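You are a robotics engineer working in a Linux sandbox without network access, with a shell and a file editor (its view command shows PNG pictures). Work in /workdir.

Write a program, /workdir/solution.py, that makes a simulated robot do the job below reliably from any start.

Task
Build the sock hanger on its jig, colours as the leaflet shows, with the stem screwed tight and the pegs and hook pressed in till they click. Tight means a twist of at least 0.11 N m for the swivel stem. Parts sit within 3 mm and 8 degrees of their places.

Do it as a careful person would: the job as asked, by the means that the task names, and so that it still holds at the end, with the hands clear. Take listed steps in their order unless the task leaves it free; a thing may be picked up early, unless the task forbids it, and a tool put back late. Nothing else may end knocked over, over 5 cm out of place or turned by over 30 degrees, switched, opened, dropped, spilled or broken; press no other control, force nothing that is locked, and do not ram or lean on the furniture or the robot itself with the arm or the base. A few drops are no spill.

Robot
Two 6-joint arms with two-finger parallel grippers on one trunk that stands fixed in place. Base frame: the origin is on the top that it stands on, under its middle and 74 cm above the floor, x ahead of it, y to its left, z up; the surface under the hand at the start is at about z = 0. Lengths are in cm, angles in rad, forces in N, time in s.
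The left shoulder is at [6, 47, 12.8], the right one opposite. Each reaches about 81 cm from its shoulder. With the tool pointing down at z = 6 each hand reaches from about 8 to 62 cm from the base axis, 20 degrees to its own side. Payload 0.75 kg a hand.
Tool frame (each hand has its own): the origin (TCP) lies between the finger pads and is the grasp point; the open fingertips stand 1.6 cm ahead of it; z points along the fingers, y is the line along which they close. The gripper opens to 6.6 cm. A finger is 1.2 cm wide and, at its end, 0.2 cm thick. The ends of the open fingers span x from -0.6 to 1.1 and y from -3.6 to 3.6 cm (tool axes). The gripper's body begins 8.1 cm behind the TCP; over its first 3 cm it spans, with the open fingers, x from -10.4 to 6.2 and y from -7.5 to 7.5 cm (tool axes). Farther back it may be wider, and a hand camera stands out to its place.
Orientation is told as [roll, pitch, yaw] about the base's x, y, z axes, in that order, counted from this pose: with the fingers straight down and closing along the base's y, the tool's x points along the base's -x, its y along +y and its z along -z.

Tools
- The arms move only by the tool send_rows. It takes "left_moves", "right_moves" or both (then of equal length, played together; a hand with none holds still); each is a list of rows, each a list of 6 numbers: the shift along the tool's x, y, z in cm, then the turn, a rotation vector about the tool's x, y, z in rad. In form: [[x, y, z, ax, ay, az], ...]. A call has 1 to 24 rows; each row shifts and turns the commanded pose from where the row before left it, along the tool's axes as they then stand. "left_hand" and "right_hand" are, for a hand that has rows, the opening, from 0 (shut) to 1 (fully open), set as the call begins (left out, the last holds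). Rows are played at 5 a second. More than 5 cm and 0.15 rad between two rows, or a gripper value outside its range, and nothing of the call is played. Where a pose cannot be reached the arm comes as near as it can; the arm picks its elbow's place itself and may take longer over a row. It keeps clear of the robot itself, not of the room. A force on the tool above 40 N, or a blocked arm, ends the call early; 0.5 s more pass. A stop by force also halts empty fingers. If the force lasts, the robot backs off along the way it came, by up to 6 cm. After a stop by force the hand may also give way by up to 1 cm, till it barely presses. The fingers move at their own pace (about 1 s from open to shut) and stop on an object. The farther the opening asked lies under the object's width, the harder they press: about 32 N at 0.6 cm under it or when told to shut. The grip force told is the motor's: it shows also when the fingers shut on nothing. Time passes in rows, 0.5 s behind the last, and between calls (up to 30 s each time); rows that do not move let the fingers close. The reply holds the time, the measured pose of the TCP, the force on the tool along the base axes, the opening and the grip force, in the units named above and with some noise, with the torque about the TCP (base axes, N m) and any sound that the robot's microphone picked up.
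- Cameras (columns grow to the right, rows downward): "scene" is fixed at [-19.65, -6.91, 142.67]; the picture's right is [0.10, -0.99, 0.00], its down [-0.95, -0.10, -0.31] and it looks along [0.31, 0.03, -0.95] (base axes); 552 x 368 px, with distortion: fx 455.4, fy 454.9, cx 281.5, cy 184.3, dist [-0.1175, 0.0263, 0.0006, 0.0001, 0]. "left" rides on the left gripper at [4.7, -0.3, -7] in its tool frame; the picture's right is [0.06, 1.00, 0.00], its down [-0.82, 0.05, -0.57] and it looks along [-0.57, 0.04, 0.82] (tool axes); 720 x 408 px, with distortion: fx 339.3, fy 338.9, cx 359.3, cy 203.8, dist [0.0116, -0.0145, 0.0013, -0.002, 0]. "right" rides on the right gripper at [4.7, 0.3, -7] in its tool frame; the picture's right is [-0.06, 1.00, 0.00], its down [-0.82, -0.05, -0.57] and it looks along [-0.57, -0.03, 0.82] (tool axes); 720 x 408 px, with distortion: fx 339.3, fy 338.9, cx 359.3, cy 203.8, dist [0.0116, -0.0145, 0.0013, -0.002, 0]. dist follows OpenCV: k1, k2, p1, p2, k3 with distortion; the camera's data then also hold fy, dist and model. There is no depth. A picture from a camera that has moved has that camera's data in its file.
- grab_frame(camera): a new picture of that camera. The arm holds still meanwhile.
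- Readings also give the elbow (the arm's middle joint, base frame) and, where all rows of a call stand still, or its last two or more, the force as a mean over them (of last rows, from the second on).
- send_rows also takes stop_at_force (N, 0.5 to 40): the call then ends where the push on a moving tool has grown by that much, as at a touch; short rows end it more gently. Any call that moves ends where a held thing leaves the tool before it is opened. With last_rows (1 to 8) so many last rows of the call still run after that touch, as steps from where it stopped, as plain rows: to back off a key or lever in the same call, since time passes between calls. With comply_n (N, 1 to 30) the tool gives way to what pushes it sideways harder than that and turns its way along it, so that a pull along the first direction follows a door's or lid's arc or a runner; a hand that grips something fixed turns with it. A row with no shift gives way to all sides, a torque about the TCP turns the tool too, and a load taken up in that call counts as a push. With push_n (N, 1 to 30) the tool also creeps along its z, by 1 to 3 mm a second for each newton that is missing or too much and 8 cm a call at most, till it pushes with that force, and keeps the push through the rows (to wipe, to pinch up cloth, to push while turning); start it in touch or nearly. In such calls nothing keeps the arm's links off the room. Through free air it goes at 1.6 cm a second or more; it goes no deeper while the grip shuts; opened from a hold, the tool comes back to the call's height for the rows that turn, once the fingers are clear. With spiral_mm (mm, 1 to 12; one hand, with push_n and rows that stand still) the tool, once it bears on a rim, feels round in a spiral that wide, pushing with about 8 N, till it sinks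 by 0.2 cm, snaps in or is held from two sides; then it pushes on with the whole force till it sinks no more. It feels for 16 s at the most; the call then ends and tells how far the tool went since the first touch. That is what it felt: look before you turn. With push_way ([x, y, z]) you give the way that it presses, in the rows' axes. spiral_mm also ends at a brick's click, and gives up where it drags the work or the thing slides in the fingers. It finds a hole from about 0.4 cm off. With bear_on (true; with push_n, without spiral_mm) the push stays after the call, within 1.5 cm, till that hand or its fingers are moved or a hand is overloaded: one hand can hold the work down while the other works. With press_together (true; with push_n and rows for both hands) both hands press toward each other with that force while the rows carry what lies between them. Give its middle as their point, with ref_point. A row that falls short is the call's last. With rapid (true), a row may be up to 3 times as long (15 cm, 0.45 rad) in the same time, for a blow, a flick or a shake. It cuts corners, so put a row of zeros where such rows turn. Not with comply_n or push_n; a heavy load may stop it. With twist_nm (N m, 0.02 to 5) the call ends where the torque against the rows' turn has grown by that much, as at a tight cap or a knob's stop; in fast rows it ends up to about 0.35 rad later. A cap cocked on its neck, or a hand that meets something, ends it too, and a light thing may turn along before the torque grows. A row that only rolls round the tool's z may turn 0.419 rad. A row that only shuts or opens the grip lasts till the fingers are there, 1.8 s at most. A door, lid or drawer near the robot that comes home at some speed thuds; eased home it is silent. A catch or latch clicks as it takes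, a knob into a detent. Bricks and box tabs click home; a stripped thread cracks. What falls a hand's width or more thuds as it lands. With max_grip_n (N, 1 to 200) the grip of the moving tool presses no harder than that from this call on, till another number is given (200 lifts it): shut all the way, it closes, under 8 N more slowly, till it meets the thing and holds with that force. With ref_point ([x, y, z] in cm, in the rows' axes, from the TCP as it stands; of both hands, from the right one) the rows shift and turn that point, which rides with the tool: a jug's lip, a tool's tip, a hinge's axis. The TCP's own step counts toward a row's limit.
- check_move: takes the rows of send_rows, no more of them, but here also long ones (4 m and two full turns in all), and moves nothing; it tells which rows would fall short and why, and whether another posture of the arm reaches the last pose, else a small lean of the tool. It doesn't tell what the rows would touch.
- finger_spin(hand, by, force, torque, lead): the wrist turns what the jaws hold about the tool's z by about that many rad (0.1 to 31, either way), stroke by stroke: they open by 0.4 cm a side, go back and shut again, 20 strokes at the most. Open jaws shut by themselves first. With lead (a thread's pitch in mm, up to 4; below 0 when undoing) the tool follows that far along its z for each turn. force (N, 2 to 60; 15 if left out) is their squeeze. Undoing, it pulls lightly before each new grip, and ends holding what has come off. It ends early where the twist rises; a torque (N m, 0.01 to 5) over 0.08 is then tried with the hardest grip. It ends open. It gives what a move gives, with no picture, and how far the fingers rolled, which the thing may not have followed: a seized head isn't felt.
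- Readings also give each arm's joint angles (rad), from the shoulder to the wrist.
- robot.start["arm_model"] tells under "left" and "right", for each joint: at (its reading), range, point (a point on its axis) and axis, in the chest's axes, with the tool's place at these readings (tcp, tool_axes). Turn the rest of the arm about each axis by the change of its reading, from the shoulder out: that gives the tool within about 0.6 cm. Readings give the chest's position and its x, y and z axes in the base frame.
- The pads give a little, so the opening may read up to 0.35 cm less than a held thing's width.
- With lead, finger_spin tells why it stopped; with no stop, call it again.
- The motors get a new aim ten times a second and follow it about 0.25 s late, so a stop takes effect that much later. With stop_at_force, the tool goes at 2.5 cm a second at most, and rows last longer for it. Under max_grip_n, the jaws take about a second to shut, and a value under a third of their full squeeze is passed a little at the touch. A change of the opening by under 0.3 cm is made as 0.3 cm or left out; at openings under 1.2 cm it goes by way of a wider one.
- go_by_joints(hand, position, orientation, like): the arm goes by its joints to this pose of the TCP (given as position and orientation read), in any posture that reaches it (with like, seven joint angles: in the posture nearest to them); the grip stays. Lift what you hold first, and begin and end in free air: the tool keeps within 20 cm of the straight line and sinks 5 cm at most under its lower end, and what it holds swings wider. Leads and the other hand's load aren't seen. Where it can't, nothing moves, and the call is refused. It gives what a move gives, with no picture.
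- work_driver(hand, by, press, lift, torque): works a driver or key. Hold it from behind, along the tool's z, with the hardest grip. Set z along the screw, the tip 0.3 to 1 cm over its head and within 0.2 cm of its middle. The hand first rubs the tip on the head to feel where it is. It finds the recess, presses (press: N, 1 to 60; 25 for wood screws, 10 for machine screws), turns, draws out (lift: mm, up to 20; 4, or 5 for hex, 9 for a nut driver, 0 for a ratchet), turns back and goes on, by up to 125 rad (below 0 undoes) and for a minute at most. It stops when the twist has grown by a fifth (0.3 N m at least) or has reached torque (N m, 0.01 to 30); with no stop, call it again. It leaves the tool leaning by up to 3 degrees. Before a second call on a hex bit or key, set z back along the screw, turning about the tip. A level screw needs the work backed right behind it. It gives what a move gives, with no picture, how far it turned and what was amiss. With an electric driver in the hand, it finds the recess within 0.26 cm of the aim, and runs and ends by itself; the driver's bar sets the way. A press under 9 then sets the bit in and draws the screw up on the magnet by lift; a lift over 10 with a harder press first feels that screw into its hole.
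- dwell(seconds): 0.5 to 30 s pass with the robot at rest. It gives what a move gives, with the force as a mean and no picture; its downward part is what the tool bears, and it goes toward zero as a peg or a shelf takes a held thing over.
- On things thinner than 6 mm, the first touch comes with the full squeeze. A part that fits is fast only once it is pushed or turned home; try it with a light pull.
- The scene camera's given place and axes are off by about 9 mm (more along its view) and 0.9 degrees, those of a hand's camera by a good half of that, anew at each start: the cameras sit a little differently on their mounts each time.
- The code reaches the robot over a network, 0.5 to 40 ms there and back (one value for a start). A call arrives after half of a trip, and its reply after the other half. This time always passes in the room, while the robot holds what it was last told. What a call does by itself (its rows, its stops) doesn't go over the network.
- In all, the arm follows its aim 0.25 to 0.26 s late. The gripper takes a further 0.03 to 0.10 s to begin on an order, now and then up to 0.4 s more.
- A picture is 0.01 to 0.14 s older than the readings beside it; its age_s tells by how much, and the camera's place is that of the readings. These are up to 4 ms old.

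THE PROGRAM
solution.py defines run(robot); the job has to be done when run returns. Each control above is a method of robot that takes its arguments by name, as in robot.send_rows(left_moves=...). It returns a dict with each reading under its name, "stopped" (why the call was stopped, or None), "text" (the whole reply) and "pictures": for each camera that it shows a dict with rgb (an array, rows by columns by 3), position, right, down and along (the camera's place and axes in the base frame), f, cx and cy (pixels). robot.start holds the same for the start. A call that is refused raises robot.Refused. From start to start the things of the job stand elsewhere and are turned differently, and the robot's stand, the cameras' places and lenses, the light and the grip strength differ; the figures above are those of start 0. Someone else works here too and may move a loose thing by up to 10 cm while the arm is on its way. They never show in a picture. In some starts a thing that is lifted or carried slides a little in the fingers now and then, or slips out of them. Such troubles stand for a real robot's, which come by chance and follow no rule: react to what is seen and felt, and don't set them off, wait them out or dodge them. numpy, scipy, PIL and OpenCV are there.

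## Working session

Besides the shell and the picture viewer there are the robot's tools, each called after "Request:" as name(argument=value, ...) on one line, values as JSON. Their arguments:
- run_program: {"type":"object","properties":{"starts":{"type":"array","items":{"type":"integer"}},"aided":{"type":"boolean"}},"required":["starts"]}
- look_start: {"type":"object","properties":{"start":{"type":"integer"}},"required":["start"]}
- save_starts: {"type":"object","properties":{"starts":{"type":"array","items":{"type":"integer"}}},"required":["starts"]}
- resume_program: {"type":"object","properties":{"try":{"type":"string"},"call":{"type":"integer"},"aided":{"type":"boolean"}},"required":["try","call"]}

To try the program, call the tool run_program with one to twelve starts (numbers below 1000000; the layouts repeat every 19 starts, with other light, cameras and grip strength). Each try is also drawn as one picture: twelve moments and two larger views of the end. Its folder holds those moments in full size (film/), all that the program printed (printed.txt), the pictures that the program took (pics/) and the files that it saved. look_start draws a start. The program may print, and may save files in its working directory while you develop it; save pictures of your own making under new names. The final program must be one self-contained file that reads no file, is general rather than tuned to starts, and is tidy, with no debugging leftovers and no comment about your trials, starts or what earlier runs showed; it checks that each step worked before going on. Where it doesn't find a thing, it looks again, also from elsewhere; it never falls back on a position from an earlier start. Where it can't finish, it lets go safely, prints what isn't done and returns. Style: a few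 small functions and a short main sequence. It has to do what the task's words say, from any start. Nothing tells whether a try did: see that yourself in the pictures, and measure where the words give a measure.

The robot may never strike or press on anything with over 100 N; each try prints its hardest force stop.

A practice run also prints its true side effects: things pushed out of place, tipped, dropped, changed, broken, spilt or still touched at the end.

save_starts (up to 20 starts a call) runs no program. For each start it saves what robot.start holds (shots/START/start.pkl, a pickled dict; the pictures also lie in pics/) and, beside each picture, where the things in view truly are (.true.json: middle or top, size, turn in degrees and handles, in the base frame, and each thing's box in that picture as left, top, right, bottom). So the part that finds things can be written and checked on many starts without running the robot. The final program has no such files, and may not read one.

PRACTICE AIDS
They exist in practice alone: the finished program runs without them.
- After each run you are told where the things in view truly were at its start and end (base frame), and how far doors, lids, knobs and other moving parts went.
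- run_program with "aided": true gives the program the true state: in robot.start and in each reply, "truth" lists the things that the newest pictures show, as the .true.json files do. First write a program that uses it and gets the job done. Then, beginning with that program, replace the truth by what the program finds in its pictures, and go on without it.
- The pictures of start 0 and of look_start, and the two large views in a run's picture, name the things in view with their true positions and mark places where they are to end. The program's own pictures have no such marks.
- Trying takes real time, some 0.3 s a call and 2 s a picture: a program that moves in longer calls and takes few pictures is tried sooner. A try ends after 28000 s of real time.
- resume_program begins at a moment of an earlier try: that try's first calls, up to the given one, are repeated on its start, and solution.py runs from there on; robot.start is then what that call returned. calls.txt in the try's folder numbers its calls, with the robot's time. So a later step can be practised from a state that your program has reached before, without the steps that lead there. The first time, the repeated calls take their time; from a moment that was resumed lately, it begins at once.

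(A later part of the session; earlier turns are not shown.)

```bash
cd /workdir; cat src/e_handling.py
```

```text
# ---------------------------------------------------------------- taking parts up and laying them down

Move = namedtuple("Move", "score room arm q poses width part hold")
Grip = namedtuple("Grip", "alongs opening tilts")  # alongs: how far below the part's origin; tilts in degrees
Stroke = namedtuple("Stroke", "place trailing angle")  # places along a peg; the way, counted from that between them
APPROACH = shift(0, 0, -np.array([10, 6.5, 4, 2, 0]))
AMPLE, ENOUGH = .8, .3  # room round the hand
BENT = 1.05  # an arm whose elbow is straighter than this is hard to steer
MOUNTING_GRIPS = {PEG: Grip([0], 3.3, (50, 57, 64, 70)), STEM: Grip([0], 4.4, (26, 36, 50, 65)),
                  HOOK: Grip([0], 4.2, (26, 36, 50, 65))}
ANY_TILT = (-112, -97, -82, -67, -52, 52, 67, 82, 97, 112)
FREEING_GRIPS = [Grip([0], 3.2, ANY_TILT), Grip((2.4, 3.6, 4.8), 2.2, ANY_TILT)]
STROKES = [*(Stroke(0, 6.9, angle) for angle in (0, -.4, .4, -.9, .9, -1.5, 1.5, -2, 2)),
           Stroke(5.3, 0, -1.5), Stroke(5.3, 0, 1.5), Stroke(6.4, 0, 0)]
LONGEST_PUSH = 4.5  # after which the peg is looked at again
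SHOVE = 2.8  # how far a stand may be moved out of the way


def best(moves):
    return max(filter(None, moves), key=lambda move: move.score, default=None)


def choose(bench, arms, paths, width, solids, costs=0, part=None, holds=None, loaded=False):
    """Of some paths for a hand, the one with the most room less its cost; None if no arm can follow any."""
    shape, moves, steps = hand(width), [], paths.shape[1] - loaded
    lowest = (paths[:, -1, Z, :3] @ shape[:, :3].T - shape[:, 3]).min(1) + paths[:, -1, Z, 3]
    for arm in arms:
        q, around = arm.joints(paths), [*solids, *bench.other(arm).solids(PARK)]
        able = np.flatnonzero((np.abs(np.diff(q, axis=1)) < .5).all((1, 2)) & (lowest > .13))
        price = costs + .04 * norm(q[:, 0] - arm.q, axis=1) + 1.2 * np.maximum(BENT - q[..., 2].min(1), 0)
        price += .4 * sum(norm(q[:, 0] - move.q, axis=1) < .4 for move in bench.failed if move.arm is arm)
        rooms, checked = np.full(len(q), AMPLE), np.zeros(len(q), int)
        while len(able):  # only the paths that may still win are checked further, from their ends back
            top = able[np.argsort((price - rooms)[able])[:60]]
            if checked[top[0]] == steps:
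                k = top[0]
                hold = None if holds is None else holds[k]
                moves.append(Move(rooms[k] - price[k], rooms[k], arm, q[k, 0], paths[k], width, part, hold))
                break
            top = top[checked[top] < steps]
            checked[top] += 1
            balls = arm.balls(q[top, -checked[top]], width, loaded)
            rooms[top] = np.minimum(rooms[top], clearance(balls, around, AMPLE))
    return best(moves)


def plan_grasp(bench, part, grip, but=()):
    spins = np.arange(0, 6.2, np.pi / (2 if part.kind is HOOK else 18))
    along, spin, tilt, depth = grid(grip.alongs, spins, np.radians(grip.tilts), (.9, 1.2))
    holds = shift(.2, 0, depth) @ turn(Y, np.pi + tilt) @ turn(Z, spin) @ shift(0, 0, along)
    tools = part.pose @ inv(holds)
    good = tools[:, Z, Z] < -.7 + .3 * (part.pose[Z, Z] > .9)
    costs = .5 * (depth - .9) + .8 * np.abs(tools[:, Z, Y]) + .3 * tools[:, Z, Z] + .1 * np.abs(tilt)
    solids = bench.solids([part, *but]) + part.solids(-.8)
    return choose(bench, bench.arms, tools[good, None] @ APPROACH, grip.opening, solids, costs[good], part, holds[good])


def pushed(peg, stroke, distances):
    """The frames of a stroke so far along its way, and the peg's poses there as its other end trails."""
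    spot, lever = at(peg.pose @ shift(0, 0, -stroke.place)), stroke.trailing - stroke.place
    heading = np.arctan2(-lever * peg.pose[Y, Z], -lever * peg.pose[X, Z]) + stroke.angle
    frames = shift(*spot[:2], .45) @ turn(Z, heading) @ shift(distances, 0, 0)
    swing = stroke.angle - 2 * np.arctan(np.tan(stroke.angle / 2) * np.exp(distances / abs(lever)))
    return frames, frames @ turn(Z, swing) @ inv(frames[0]) @ peg.pose


def useful_strokes(bench, peg):
    """The strokes that take a peg past all but other pegs, with what each gains; the most useful first."""
    pegs, found = [thing for thing in bench.loose if thing.kind is PEG], []
    for stroke, length in product(STROKES, (2.5, LONGEST_PUSH, 9, 13)):
        poses = pushed(peg, stroke, np.linspace(0, length, 9))[1]
        balls = carry_balls(shift(.4 * UP) @ poses, PEG.balls)
        rooms = clearance(balls, bench.solids(pegs), 4)
        if rooms.min() > min(rooms[0], 0) - .25 and (length <= LONGEST_PUSH or abs(stroke.angle) < 1):
            grasp = plan_grasp(bench, Thing(PEG, None, poses[-1]), FREEING_GRIPS[1], [peg])
            gain = max(grasp.room if grasp else -1, -1) - AMPLE + .1 * rooms[-1] - .02 * length
            gain += .3 * clearance(balls, bench.solids([peg]), 0).min() - .1 * (stroke.place > 6)
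            found.append((gain, stroke, min(length, LONGEST_PUSH)))
    return sorted(found, reverse=True)


def plan_stroke(bench, thing, frames, end, overhang, gain=0):
    """A move of the shut fingertips that pushes a thing along the frames, leaning over it by so much at most."""
    behind, facing, lean, roll = grid(np.arange(.6, 3, .5), AROUND, (.05, .25, .45, .6), np.arange(12) * np.pi / 6)
    tools = shift(-behind, 0, 0) @ turn(Z, facing) @ turn(Y, np.pi - lean) @ turn(Z, roll - facing) @ shift(-.2, 0, -TIP)
    gap = clearance(carry_balls(frames[0] @ tools, hand(0)[:2 * len(FINGER)]), thing.solids())
    good = (gap > .2) & (gap < .75) & (-tools[:, X, Z] < overhang)
    along = frames[1:] @ (shift(gap, 0, 0) @ tools)[good, None]
    paths = np.concatenate([frames[0] @ tools[good, None] @ APPROACH, along, along[:, -1:] @ APPROACH[[2, 0]]], 1)
    costs = (.2 * lean + .1 * np.abs(np.cos(roll)) + np.maximum(.4 - gap, 0) - gain)[good]
    return choose(bench, bench.arms, paths, 0, bench.solids([thing]), costs, thing, inv(along[:, -1]) @ end)


def plan_push(bench, peg):
    """A stroke that slides a peg toward where it can be gripped."""
    moves = []
    for gain, stroke, length in useful_strokes(bench, peg):
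        if moves and best(moves).score > gain + AMPLE:
            break
        frames, poses = pushed(peg, stroke, np.linspace(0, length, 4))
        rolls = stroke.place == 0 and abs(stroke.angle) > .5  # the round head would jam under a leaning finger
        move = plan_stroke(bench, peg, frames, poses[-1], .2 if rolls else .5, gain)
        moves += [move] if move and move.room > -ENOUGH else []
    return best(moves)


def plan_shove(bench, peg):
    """A stroke that slides a stand a little away from a peg at its side; each stand is moved once at most."""
    stand = min(bench.all(STAND, "wood"), key=lambda stand: norm(at(stand.pose - peg.pose)))
    place = at(inv(stand.pose) @ peg.pose @ shift(0, 0, -3))
    way = stand.pose @ turn(Z, -np.sign(place[Y]) * np.pi / 2)
    frames = way @ shift(np.linspace(0, SHOVE, 4) - 5.8, 0, -1.1)
    end = frames[-1] @ inv(frames[0]) @ stand.pose
    rim = carry_balls(end, skin([(-7, -11, 11, -5.8, 5.8), (-6.9, -11, 11, -5.8, 5.8)], 2, 0))
    others = [solid for thing in bench.fixed + bench.all(LEAFLET, "white") for solid in thing.solids()]
    if (end[Y, 3] > 0) in bench.shoved or not 4 < abs(place[Y]) < 12 or clearance(rim, others) < .5:
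        return None
    return plan_stroke(bench, stand, frames, end, .1, -.3 * (abs(place[X]) > 11))


def worth(move):
    """A move's room, or less if it is awkward, gains little or has failed before."""
    return min(move.room, move.score + .4)


def plan_pick(bench, parts):
    """What to do first to get one of the parts, and with which move: take it, free a peg, or push something aside."""
    pegs = [part for part in parts if part.kind is PEG]
    beside = [thing for thing in bench.loose if thing.kind is PEG and thing not in parts and
              any(clearance(carry_balls(thing.pose, PEG.balls), part.solids()) < 2.5 for part in parts)]
    options = []
    for action, enough, moves in (
            ("take", ENOUGH, (plan_grasp(bench, part, MOUNTING_GRIPS[part.kind]) for part in parts)),
            ("free", ENOUGH, (plan_grasp(bench, peg, grip) for peg in pegs for grip in FREEING_GRIPS)),
            ("free", ENOUGH, (plan_grasp(bench, peg, grip) for peg in beside for grip in FREEING_GRIPS)),
            ("push", ENOUGH, (plan_push(bench, peg) for peg in pegs)),
            ("push", 0, (plan_push(bench, peg) for peg in beside)),
            ("push", -np.inf, (plan_shove(bench, peg) for peg in pegs))):
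        move = best(moves)
        options += [(action, move)] if move and move.room > -ENOUGH else []
        if any(worth(move) > enough for _, move in options):
            return max(options, key=lambda option: worth(option[1]))
    raise Trouble("the part cannot be reached" if parts else "the part was not found")


def begin(bench, move):
    bench.move = move
    bench.park(bench.other(move.arm))
    bench.go(move.arm, move.q, move.width)


def aim(bench, kind, colour):
    """Brings a hand to the start of the best move, looks from there and plans anew, till the plan stands."""
    for looks in range(7):
        action, move = plan_pick(bench, bench.all(kind, colour))
        stands = looks and norm((move.q - move.arm.q)[:5]) < .25
        begin(bench, move if stands else move._replace(width=max(move.width, 3.3)))
        if stands:
            return action, move
        bench.check(bench.picture(move.arm))
    raise Trouble("the looks at the %s %s do not agree" % (colour, kind.name))


def close_on(move):
    """Goes in from the start of a move and grips its part."""
    arm = move.arm
    try:
        arm.trace(move.poses[1:3], .3)
        arm.trace(move.poses[3:], .15)
        arm.grip(0)
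        if arm.width < .3:
            raise Trouble("the fingers missed the %s" % move.part)
    except Trouble:
        back_out(move)
        raise
    arm.load, arm.hold = move.part, move.hold


def back_out(move):
    move.arm.load = None
    move.arm.grip(move.width)
    move.arm.slide(move.poses[0])


def take(bench, move):
    """Grips the part and draws it clear."""
    close_on(move)
    bench.loose.remove(move.part)
    way_out = plan_lift(bench, move.arm)
    if way_out is None or way_out.room < -.5:
        back_out(move)
        raise Trouble("the %s cannot be lifted" % move.part)
    move.arm.trace(way_out.poses[[2, 4]], .45)
    move.arm.slide(way_out.poses[-1])


def plan_lift(bench, arm):
    """A move that raises what has been gripped, first drawing it sideways if something overhangs it."""
    tool = arm.tool()
    heading, pull, back, twist = grid(np.arange(0, 6.2, np.pi / 8), (0, 1, 2.5, 4, 6), (0, .5, 1), (-.6, -.3, 0, .3, .6))
    aside = pull[:, None] * np.c_[np.cos(heading), np.sin(heading), 0 * pull]
    rise = UP - back[:, None] * (UP + tool[:3, Z])
    steps = [shift(at(tool) + up * rise + share * aside) @ turn(Z, share * twist) @ shift(-at(tool))
             for up, share in ((0, 0), (1, .3), (2, .7), (3, 1), (4.5, 1), (6, 1), (7.5, 1), (10, 1))]
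    costs = .03 * pull + .1 * back + .2 * np.abs(twist)
    paths = np.stack(steps, 1) @ tool
    return choose(bench, [arm], paths, arm.width, bench.solids(), costs, loaded=True)


def lay_down(bench, arm):
    """Lays the held part on a free spot of the table, where it is easy to take again."""
    part, grip = arm.load, MOUNTING_GRIPS[arm.load.kind]
    x, y, yaw = grid(np.arange(12, 56, 3), np.arange(-45, 46, 3), AROUND)
    rests = shift(x, y, .1) @ turn(Z, yaw) @ part.kind.rests[0]
    again = rests @ turn(Z, np.pi) @ inv(shift(.2, 0, .9) @ turn(Y, np.pi + np.radians(grip.tilts[1])))
    good = clearance(carry_balls(rests, part.kind.balls), bench.solids()) > 2.9
    good &= np.isfinite(arm.joints(again[:, None] @ APPROACH)).all((1, 2))
    rests, again = rests[good], again[good]
    costs = .015 * norm(at(rests) - at(arm.tool()), axis=1) - .3 * clearance(carry_balls(again, hand(4)), bench.solids())
    k, spin, pitch = grid(np.argsort(costs)[:40], np.arange(0, 6.2, np.pi / 12), (0, .15, .4, .8))
    foot = shift(part.kind.balls[part.kind.balls[:, Z].argmin(), :3])
    tools = rests[k.astype(int)] @ foot @ turn(Y, pitch) @ inv(foot) @ turn(Z, spin) @ inv(arm.hold)
    costs = costs[k.astype(int)] + 2 * np.abs(tools[:, Z, Y]) + 4 * pitch + .3 * tools[:, Z, Z]
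    paths = shift(0, 0, np.array([10, 5, 1.5, 0])) @ tools[:, None]
    move = choose(bench, [arm], paths, grip.opening, bench.solids(), costs)
    if move is None:
        raise Trouble("no place was found to lay the %s down" % part)
    begin(bench, move._replace(width=None))
    with suppress(Trouble):
        arm.trace(move.poses[2:], .25)
    bench.loose.append(let_go(arm))
    arm.slide(move.poses[0])


def let_go(arm):
    """Opens the fingers. Returns the part, with the pose that it was left in."""
    part, part.pose = arm.load, arm.tool() @ arm.hold
    arm.grip(MOUNTING_GRIPS[part.kind].opening)
    arm.load = None
    return part


def push(bench, move):
    """Makes a stroke, giving it up where the fingertips are held back, and looks at what it did."""
    arm, thing = move.arm, move.part
    try:
        arm.trace(move.poses[1:3], .3)
        arm.trace(move.poses[3:5], .15)
        sag = arm.sag
        for pose in move.poses[5:8]:
            arm.slide(pose, .4, stop_at_force=20)
            if norm(at(arm.tool() - pose)) > .7:
                arm.sag = sag
                break
    finally:
        arm.slide(arm.tool() @ APPROACH[0])
    if thing.kind is STAND:
        bench.shoved.add(thing.pose[Y, 3] > 0)
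        return bench.survey()
    before, thing.pose = carry(thing.pose, PEG.inside), move.poses[7] @ move.hold
    for view in bench.look_down(carry(thing.pose, PEG.inside[[0, -3]])[:, :2]):
        bench.check(view)
    if any(norm(carry(peg.pose, PEG.inside) - before, axis=1).max() < 1 for peg in bench.all(PEG, thing.colour)):
        bench.failed.append(move)


def fetch(bench, kind, colour):
    """Takes up a part with a grip that it can be mounted with. Returns the arm that holds it."""
    for _ in range(10):
        action, move = aim(bench, kind, colour)
        if action == "push":
            push(bench, move)
            continue
        take(bench, move)
        if action == "take":
            return move.arm
        lay_down(bench, move.arm)
    raise Trouble("no %s %s could be got free" % (colour, kind.name))
```

```bash
cd /workdir; cat src/c_things.py src/d_bench.py
```

```text
# ---------------------------------------------------------------- the things, and how they are found

class Kind:
    """The shape of a thing, made of convex pieces, and the ways in which it may stand or lie."""

    def __init__(self, name, rests, rods=(), boxes=(), inside=None, outside=()):
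        self.name, self.rests, self.solids, self.pieces, balls = name, rests, list(boxes), [], []
        for solid in boxes:
            self.pieces.append(carry(solid.pose, grid(*[(-half, half) for half in solid.half]).T))
        for a, b in np.array(rods, float):
            length, around = norm(b[:3] - a[:3]), np.arange(16) * np.pi / 8
            pose = shift((a + b)[:3] / 2) @ turn(Y, np.arctan2(b[X] - a[X], b[Z] - a[Z]))
            self.solids.append(Solid(pose, (0, 0, length / 2), (a[3] + b[3]) / 2, 0))
            self.pieces.append(carry(pose, np.array([(r * np.cos(t), r * np.sin(t), z) for t in around
                                                     for z, r in ((-length / 2, a[3]), (length / 2, b[3]))])))
            balls.extend(np.linspace(a, b, int(length) + 3)[1:-1])
        self.balls = np.array(balls)
        around = at(turn(Z, np.arange(6) * np.pi / 3) @ shift(.6, 0, 0))
        self.body = np.array([ball[:3] + ball[3] * way for ball in balls for way in around])
        self.inside = self.balls[:, :3] if inside is None else np.array(inside, float)
        self.outside = np.array(outside, float).reshape(-1, 3)

    def outline(self, view, pose, pixels):
        """How far the pixels lie outside the thing's picture."""
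        distances = []
        for piece in self.pieces:
            corners = hull(view.project(carry(pose, piece)))
            normals = unit(np.roll(corners, -1, 0) - corners)[:, ::-1] * [1, -1]
            distances.append((pixels @ normals.T - (corners * normals).sum(1)).max(1))
        return np.min(distances, 0)


def drum(z0, r0, z1, r1):
    return (0, 0, z0, r0), (0, 0, z1, r1)


def box(x, y, z, *half):
    return Solid(shift(x, y, z), half, 0, 0)


STAND_TOP = 7.4
ARC = [(2.1 * np.cos(t), 0, 5.3 + 2.1 * np.sin(t), .42) for t in np.linspace(-np.pi / 2, 3.5, 10)]
PEG = Kind("peg", [shift(0, 0, 1.25) @ turn(Y, -1.44)],
           rods=[drum(-.7, 1.2, .7, 1.2), drum(-1.7, .85, 0, .87), drum(-6.9, .4, -1, .65)],
           inside=[(0, y, z) for y in (-.8, 0, .8) for z in (-.35, .35)] + [(0, 0, -z) for z in np.arange(1.3, 6.7, .7)],
           outside=[(0, y * side, z) for side in (1, -1) for y, z in
                    ((.6, 1.6), (1.9, 0), (1.3, -2.8), (1.2, -4), (1.1, -5.2), (1.1, -6.3), (.3, -7.7))])
STEM = Kind("stem", [shift(0, 0, 3.7), shift(0, 0, STAND_TOP + 3.7), shift(0, 0, 1.3) @ turn(Y, np.pi / 2)],
            rods=[drum(-3.7, 1.3, 1.3, 1.3), drum(0, .38, 2.5, .38)],
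            inside=grid((-.7, .7), (-.7, .7), (-3, -1, 1)).T, outside=grid((-2.5, 2.5), (-2.5, 2.5), (-1, 1)).T)
HOOK = Kind("hook", [shift(0, 0, 1.5), shift(0, 0, STAND_TOP + 1.5), shift(0, 0, 1.1) @ turn(X, 1.66)],
            rods=[drum(-1.5, 1.1, .85, 1.1), drum(0, .45, 3.4, .42), *zip(ARC, ARC[1:])])
STAND = Kind("stand", [shift(0, 0, STAND_TOP)], boxes=[box(0, 0, -3.7, 11, 5.8, 3.7)],
             inside=grid((-10, -7, -2.7, 2.7, 7, 10), (-4.8, 0, 4.8), [0]).T,
             outside=np.vstack([grid((-9, -3, 3, 9), (-7.3, 7.3), [0]).T, grid((-12.5, 12.5), (-4, 0, 4), [0]).T]))
STAND.solids = [box(0, 0, -.7, 11, 5.8, .7), box(0, 0, -7.2, 11, 5.8, .2),  # its long sides are open
                box(10.3, 0, -3.7, .7, 5.8, 3.7), box(-10.3, 0, -3.7, .7, 5.8, 3.7)]
LEAFLET = Kind("leaflet", [turn(Y, np.pi / 6) @ shift(0, 0, 13)],
               boxes=[box(.1, 0, 2.5, .1, 21, 15),
                      Solid(shift(0, 0, -13) @ turn(Y, -np.pi / 6) @ shift(10, 0, .1), (9.6, 21, .1), 0, 0)],
               inside=np.vstack([grid([0], (-19.5, -11, -1, 9, 19.5), (-11, -2.5, 2.5, 10.5)).T]),
               outside=np.vstack([grid([-.5], (-18, -9, 0, 9, 18), [-14]).T, grid([0], (-23, 23), (-11, -7, -3)).T]))
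JIG = Kind("jig", [], rods=[drum(0, 13, 1.2, 13), drum(0, 12.05, RING_TOP, 12.05), drum(RING_TOP, .9, 10.2, .9),
                            *[((x, y, RING_BOTTOM, 1.4), (x, y, z, 1.4)) for x, y, z in EYES[4:]]])
FOOT = Kind("foot", [], rods=[drum(0, 11.2, .7, 11.2), drum(0, 8, 17, 8)])
MAST = Kind("mast", [], rods=[drum(0, 6, 8, 6), ((0, 0, 0, 3.5), (-3, 0, 20, 3.5))])
FLAT = (.5, .5, 0, 0, 0, .2)  # how freely a thing shifts and turns in a fit


class Thing:
    def __init__(self, kind, colour, pose):
        self.kind, self.colour, self.pose = kind, colour, pose

    def __str__(self):
        return "%s %s" % (self.colour, self.kind.name)

    def solids(self, pad=0):
        return [solid._replace(pose=self.pose @ solid.pose, pad=pad) for solid in self.kind.solids]

    def hide_in(self, views):
        for view, piece in product(views, self.kind.pieces):
            view.hide(carry(self.pose, piece))

    def match(self, views, poses=None):
        """How much more the thing's colour shows inside it than around it, and how much of it is in view."""
        poses = self.pose if poses is None else poses
        inside, seen = evidence(views, self.colour, carry(poses, self.kind.inside))
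        outside = evidence(views, self.colour, carry(poses, self.kind.outside))[0]
        return inside.mean(-1) - outside.sum(-1) / max(len(self.kind.outside), 1), seen.mean(-1)

    def lacks(self, view):
        """How much of the thing is in view but has not its colour."""
        inside, seen = evidence([view], self.colour, carry(self.pose, self.kind.inside))
        return np.mean(seen & (inside < .2))

    def support(self, views):
        """How many of the pixels that the thing covers have its colour, less those that have not."""
        total = 0
        for view in views:
            shape = np.zeros_like(view.clear)
            for piece in self.kind.pieces:
                cv2.fillConvexPoly(shape, view.corners(carry(self.pose, piece)), 1)
            total += np.sum(np.where(view.colour(self.colour)[shape & view.clear > 0] > 50, 1, -.6))
        return total

    def refine(self, views, spread, frame=np.eye(4), blurs=(5, 2.5, 1.3)):
        """Fits the pose to the views; the spread tells how freely it may shift and turn along a frame's axes."""
        free, pivot = np.flatnonzero(spread), shift(at(self.pose) - at(frame)) @ frame

        def moved(numbers):
            return pivot @ from_row(np.bincount(free, numbers, 6)) @ inv(pivot) @ self.pose

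        def outline(view, numbers, pixels):
            return self.kind.outline(view, moved(numbers), pixels)
        self.pose = moved(fit(views, self.colour, outline, np.array(spread)[free], blurs))

    def refine_at_rest(self, views):
        """Fits the pose of a thing that stands or lies; a peg is also tried end for end."""
        self.refine(views, FLAT)
        if self.kind is PEG:
            middle = shift(at(self.pose @ shift(0, 0, -3.1)))
            turned = Thing(PEG, self.colour, middle @ turn(Z, np.pi) @ inv(middle) @ self.pose)
            turned.refine(views, FLAT)
            if turned.support(views) > 1.12 * abs(self.support(views)):
                self.pose = turned.pose


def find(views, kind, colour, count, least=.45):
    """Up to so many things of a kind and colour, the clearest first. They are then hidden in the views."""
    step = .5 if len(kind.balls) else 1.5
    x, y = grid(np.arange(3, 75, step), np.arange(-56, 56, step))
    rests = np.repeat([shift(0, 0, rest[Z, 3]) @ shift(-at(rest)) @ rest for rest in kind.rests], len(x), 0)
    places = np.tile(shift(x, y, 0), (len(kind.rests), 1, 1))
    likely = evidence(views, colour, at(places) + at(rests))[0] > .45
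    poses = (places[likely] @ turn(Z, np.arange(0, 6.2, np.pi / 18))[:, None] @ rests[likely]).reshape(-1, 4, 4)
    found = []
    for _ in range(count + 3):
        match = Thing(kind, colour, None).match(views, poses)[0]
        poses = poses[np.argsort(-match)[:min(np.sum(match > least - .15), 3000)]]
        if len(found) == count or not len(poses):
            break
        thing = Thing(kind, colour, poses[0])
        near = sorted(views, key=lambda view: norm(at(view.pose) - at(poses[0])) / (thing.match([view])[1] + .01))
        thing.refine_at_rest(near[:4])
        if thing.match(views)[0] > least:
            found.append(thing)
            thing.hide_in(views)
        poses = poses[norm(at(poses) - at(poses[0]), axis=1) > 1]
    return found


# ---------------------------------------------------------------- the bench

WALLS = [box(82, 0, 50, 10, 90, 50), box(30, 67, 50, 90, 10, 50), box(30, -67, 50, 90, 10, 50),
         Solid(shift(-2, 0, 50), (0, 0, 50), 6, 0)]
TABLE = box(30, 0, -5, 90, 90, 5)
UNSEEN = [box(45, 0, 8, 37, 50, 9), box(70, 0, 14, 15, 40, 14)]  # kept clear of till the things are found
PARK = np.array([.15, -.35, 1.55, 0, 1.7, 0])
WANTED = [(STEM, "black", 1), (HOOK, "blue", 1), (STAND, "wood", 2), (LEAFLET, "white", 1),
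          (PEG, "red", 4), (PEG, "yellow", 4), (PEG, "white", 4)]
AROUND = np.arange(0, 6.2, np.pi / 4)


def cameras(target, azimuths, tilts, distances, rolls=np.arange(-3, 3.2, .4)):
    """Poses of a camera that looks at a point."""
    azimuth, tilt, distance, roll = grid(azimuths, tilts, distances, rolls)
    return shift(target) @ turn(Z, azimuth) @ turn(Y, tilt) @ shift(0, 0, distance) @ turn(X, np.pi) @ turn(Z, roll)


def screened(points, poses, solids, shares):
    """For each camera pose, the share of the points with a solid on some stretch of the line toward it."""
    spots = np.linspace(*shares, 12)[:, None] * (at(poses)[:, None, None] - points[:, None]) + points[:, None]
    return np.mean(clearance(np.insert(spots, 3, 0, -1), solids, .1) < 0, 1)


class Bench:
    """The two arms, and what is known of the things between them."""

    def __init__(self, robot):
        self.robot, self.arms = robot, [Arm(robot, "left"), Arm(robot, "right")]
        self.fixed = [Thing(FOOT, None, shift(6, 47, 0)), Thing(FOOT, None, shift(6, -47, 0)),
                      Thing(MAST, None, shift(-2, 0, 0))]
        self.ring, self.loose, self.unseen = None, [], UNSEEN
        self.placed, self.begun = {}, None  # the parts on the ring, by their seats; and the seat last worked on
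        self.move, self.failed = None, []  # the move last begun, and those that led to trouble
        self.shoved = set()  # the stands that were moved aside, told by their being on the left
        for arm in self.arms:
            view = View(robot.start["pictures"][arm.side], arm)
            arm.mount, arm.table_tone = view.mount, view.table_tone()

    def other(self, arm):
        return self.arms[arm is self.arms[0]]

    def things(self):
        return self.fixed + list(self.placed.values()) + self.loose

    def all(self, kind, colour):
        return [thing for thing in self.loose if (thing.kind, thing.colour) == (kind, colour)]

    def solids(self, but=()):
        return WALLS + self.unseen + [solid for thing in self.things() if thing not in but for solid in thing.solids()]

    def go(self, arm, q, width=None):
        arm.travel(q, [TABLE, *self.solids(), *self.other(arm).solids()], width)

    def park(self, *arms):
        for arm in arms:
            if np.abs(arm.q - PARK).max() > .15:
                self.go(arm, PARK)

    def picture(self, arm):
        return View(self.robot.grab_frame(camera=arm.side)["pictures"][arm.side], arm)

    def postures(self, arm, poses, also=()):
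        """The postures that put the arm's camera at the poses; NaN unless they are well clear of everything."""
        q, solids = arm.joints(poses @ inv(arm.mount)), [TABLE, *self.solids(), *self.other(arm).solids(), *also]
        able = np.flatnonzero(np.isfinite(q[:, 0]))
        q[able[clearance(arm.balls(q[able], OPEN), solids) < 2.5]] = np.nan
        return q

    def look(self, arm, poses, costs=0, also=()):
        """A view from the best of some camera poses, in a list that is empty if none can be reached."""
        q = self.postures(arm, poses, also)
        costs = costs + .1 * norm(q - arm.q, axis=1)
        for k in np.argsort(costs)[:np.isfinite(costs).sum()][:12:4]:
            with suppress(NoWay):
                self.go(arm, q[k], OPEN)
                return [self.picture(arm)]
        return []

    def look_across(self, arm, part, sides, holder=(), costs=0):
        """A view from one of some sides on a part above the ring, with nothing before it nor the leaflet behind."""
        points = carry(part.pose, part.kind.balls[[0, len(part.kind.balls) // 2, -1], :3])
        points[:, Z] = np.maximum(points[:, Z], RING_TOP + 1)
        poses = cameras(points.mean(0), sides, (.85, 1, 1.15), (18, 22, 27))
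        before = [*self.solids([part]), *(solid._replace(pad=.3) for solid in holder[3:6])]
        costs = np.repeat(costs + 0 * sides, len(poses) // len(sides)) + 3 * screened(points, poses, before, (.1, .9))
        costs += screened(points, poses, self.all(LEAFLET, "white")[0].solids(2.5), (0, -1.8))
        costs += .03 * norm(at(poses) - points[0], axis=1) + .5 * poses[:, Z, Z] ** 2
        return self.look(arm, poses, costs, holder)

    def look_down(self, spots):
        views = []
        for arm in self.arms:
            self.park(self.other(arm))
            mine = [spot for spot in spots if (spot[Y] > 0) == (arm.sign > 0)]
            while mine:
                mine.sort(key=lambda spot: -norm(spot - at(arm.tool())[:2]))
                spot = np.r_[mine.pop(), 0]
                poses = cameras(spot, AROUND[::2], (0, .15, .3), (33, 37))
                patch = spot + grid((-2, 0, 2), (-2, 0, 2), [1]).T
                views += self.look(arm, poses, screened(patch, poses, self.solids(), (.06, .36)))
        return views

    def find_things(self, views):
        """Finds everything anew. Returns how many things are missing."""
        self.loose = []
        for view in views:
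            view.uncover()
        for thing in self.things():
            thing.hide_in(views)
        for kind, colour, count in WANTED:
            count -= sum((part.kind, part.colour) == (kind, colour) for part in self.placed.values())
            self.loose += find(views, kind, colour, count)
        self.loose = [thing for thing in self.loose if self.possible(thing)]
        return sum(count for _, _, count in WANTED) - len(self.loose) - len(self.placed)

    def possible(self, thing):
        """Whether a part that seems to be seen could be there, and not within a stand or the like."""
        bulky = [solid for other in self.fixed + self.all(STAND, "wood") for solid in other.solids()]
        least = -1.4 if thing.kind is PEG else -.8
        return not len(thing.kind.balls) or clearance(carry_balls(thing.pose, thing.kind.balls), bulky) > least

    def survey(self):
        """Looks the bench over; where things are missing, also along the stands and the jig, and farther out."""
        self.loose, self.unseen = [], UNSEEN
        views = self.look_down(grid((16, 31, 46), (-40, -27, -14, 14, 27, 40)).T)
        for arm in self.arms:
            views += self.look(arm, cameras([55, 8 * arm.sign, 8], (2.8, 3.1, 3.4), (.5, .7, .9), (26, 31)))
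            self.park(arm)
        if self.find_things(views):
            edges = np.vstack([grid((-7, 7), (-9, 9), [0]).T, grid((-14, 14), [0], [0]).T])
            spots = [carry(stand.pose, edges) for stand in self.all(STAND, "wood")]
            spots.append(at(self.ring @ turn(Z, AROUND) @ shift(16, 0, 0)))
            views += self.look_down(np.vstack(spots)[:, :2])
            if self.find_things(views):
                views += self.look_down(np.vstack([grid((24, 40, 56), (-50, 50)).T, grid([57], (-33, -17, 17, 33)).T]))
                self.find_things(views)
        if len(self.all(STAND, "wood")) < 2 or not self.all(LEAFLET, "white"):
            raise Trouble("the stands and the leaflet were not all found")
        self.unseen = []

    def check(self, view):
        """Brings what is known into line with a new view."""
        for thing in self.things():
            if thing not in self.loose or self.confirm(thing, view):
                thing.hide_in([view])
            elif thing.kind is PEG:
                self.loose.remove(thing)
            else:
                raise Trouble("the %s is not where it was" % thing)
        for kind, colour, _ in WANTED[-3:]:
            self.loose += find([view], kind, colour, 2, .65)

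    def confirm(self, thing, view):
        """Fits a thing's pose anew if the view shows it well. Returns whether it is still about where it was."""
        before, (match, seen) = thing.pose, thing.match([view])
        near = norm(at(view.pose - thing.pose)) < 2 * view.pose[Z, 3]
        if thing.kind is not PEG and thing.lacks(view) > (.5 if len(thing.kind.balls) else .15):
            return False
        if thing.kind is STAND and near and seen > .2:
            thing.refine([view], (.4, .4, 0, 0, 0, .03), blurs=(12, 5, 2))
            return norm(at(thing.pose - before)) < 1
        if near and seen > .55 and match > .4 * seen:
            if thing.kind is PEG and thing.colour == "white" and at(inv(thing.pose) @ view.pose)[Z] > 2:
                view.hide(carry(thing.pose, PEG.pieces[0][1::2]))  # its shaded end looks like the table
            thing.refine_at_rest([view])
        return not (near and thing.kind is PEG and thing.lacks(view) > .25)


def varied(postures, count):
    """So many of the postures, as unlike each other as can be."""
    postures = postures[np.isfinite(postures[:, 0])]
    chosen = [postures[0]]
    for _ in range(count):
        apart = norm((postures[:, None] - chosen) * [2, 2, 2, 1, 1, .4], axis=-1).min(1)
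        chosen.append(postures[apart.argmax()])
    return sorted(chosen[1:], key=lambda q: q[5])


def locate_ring(bench):
    """The ring's rough pose."""
    for arm in bench.arms:
        arm.settle()
        bench.go(arm, PARK, OPEN)
        arm.table_tone = bench.picture(arm).table_tone()
    for x, y in ((35, 0), (27, 8), (27, -8), (43, 8), (43, -8)):
        arm = bench.arms[y < 0]
        bench.park(bench.other(arm))
        for view in bench.look(arm, cameras([x, y, 8], AROUND, (.1, .3, .5), [35])):
            ring = find_ring(view, shift(x, y, 0), 20, np.arange(-.75, .8, .15))
            if ring is not None:
                return shift(0, 0, -ring[Z, 3]) @ ring
    raise Trouble("the ring was not found")


def calibrate(bench):
    """Looks at the ring from many postures, to learn its pose and the errors of the arms' readings."""
    ring, sightings, misses = locate_ring(bench), [], []
    for arm in bench.arms:
        bench.park(bench.other(arm))
        poses = cameras(at(ring) + 8 * UP, AROUND, (.1, .4, .7), (22, 27, 33), np.arange(-3, 3.2, .7))
        for q in varied(bench.postures(arm, poses), 10):
            bench.go(arm, q, OPEN)
            view = bench.picture(arm)
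            rough = find_ring(view, ring, 7, (-.08, 0, .08))
            camera = None if rough is None else camera_by_ring(view, rough)
            if camera is not None:
                sightings.append((view, camera))
                ring, misses = solve_errors(bench.arms, ring, sightings)
    if np.sum(np.less(misses, 8)) < 16:
        raise Trouble("the views of the ring do not agree")
    bench.ring = ring
    bench.fixed.append(Thing(JIG, None, ring))
```

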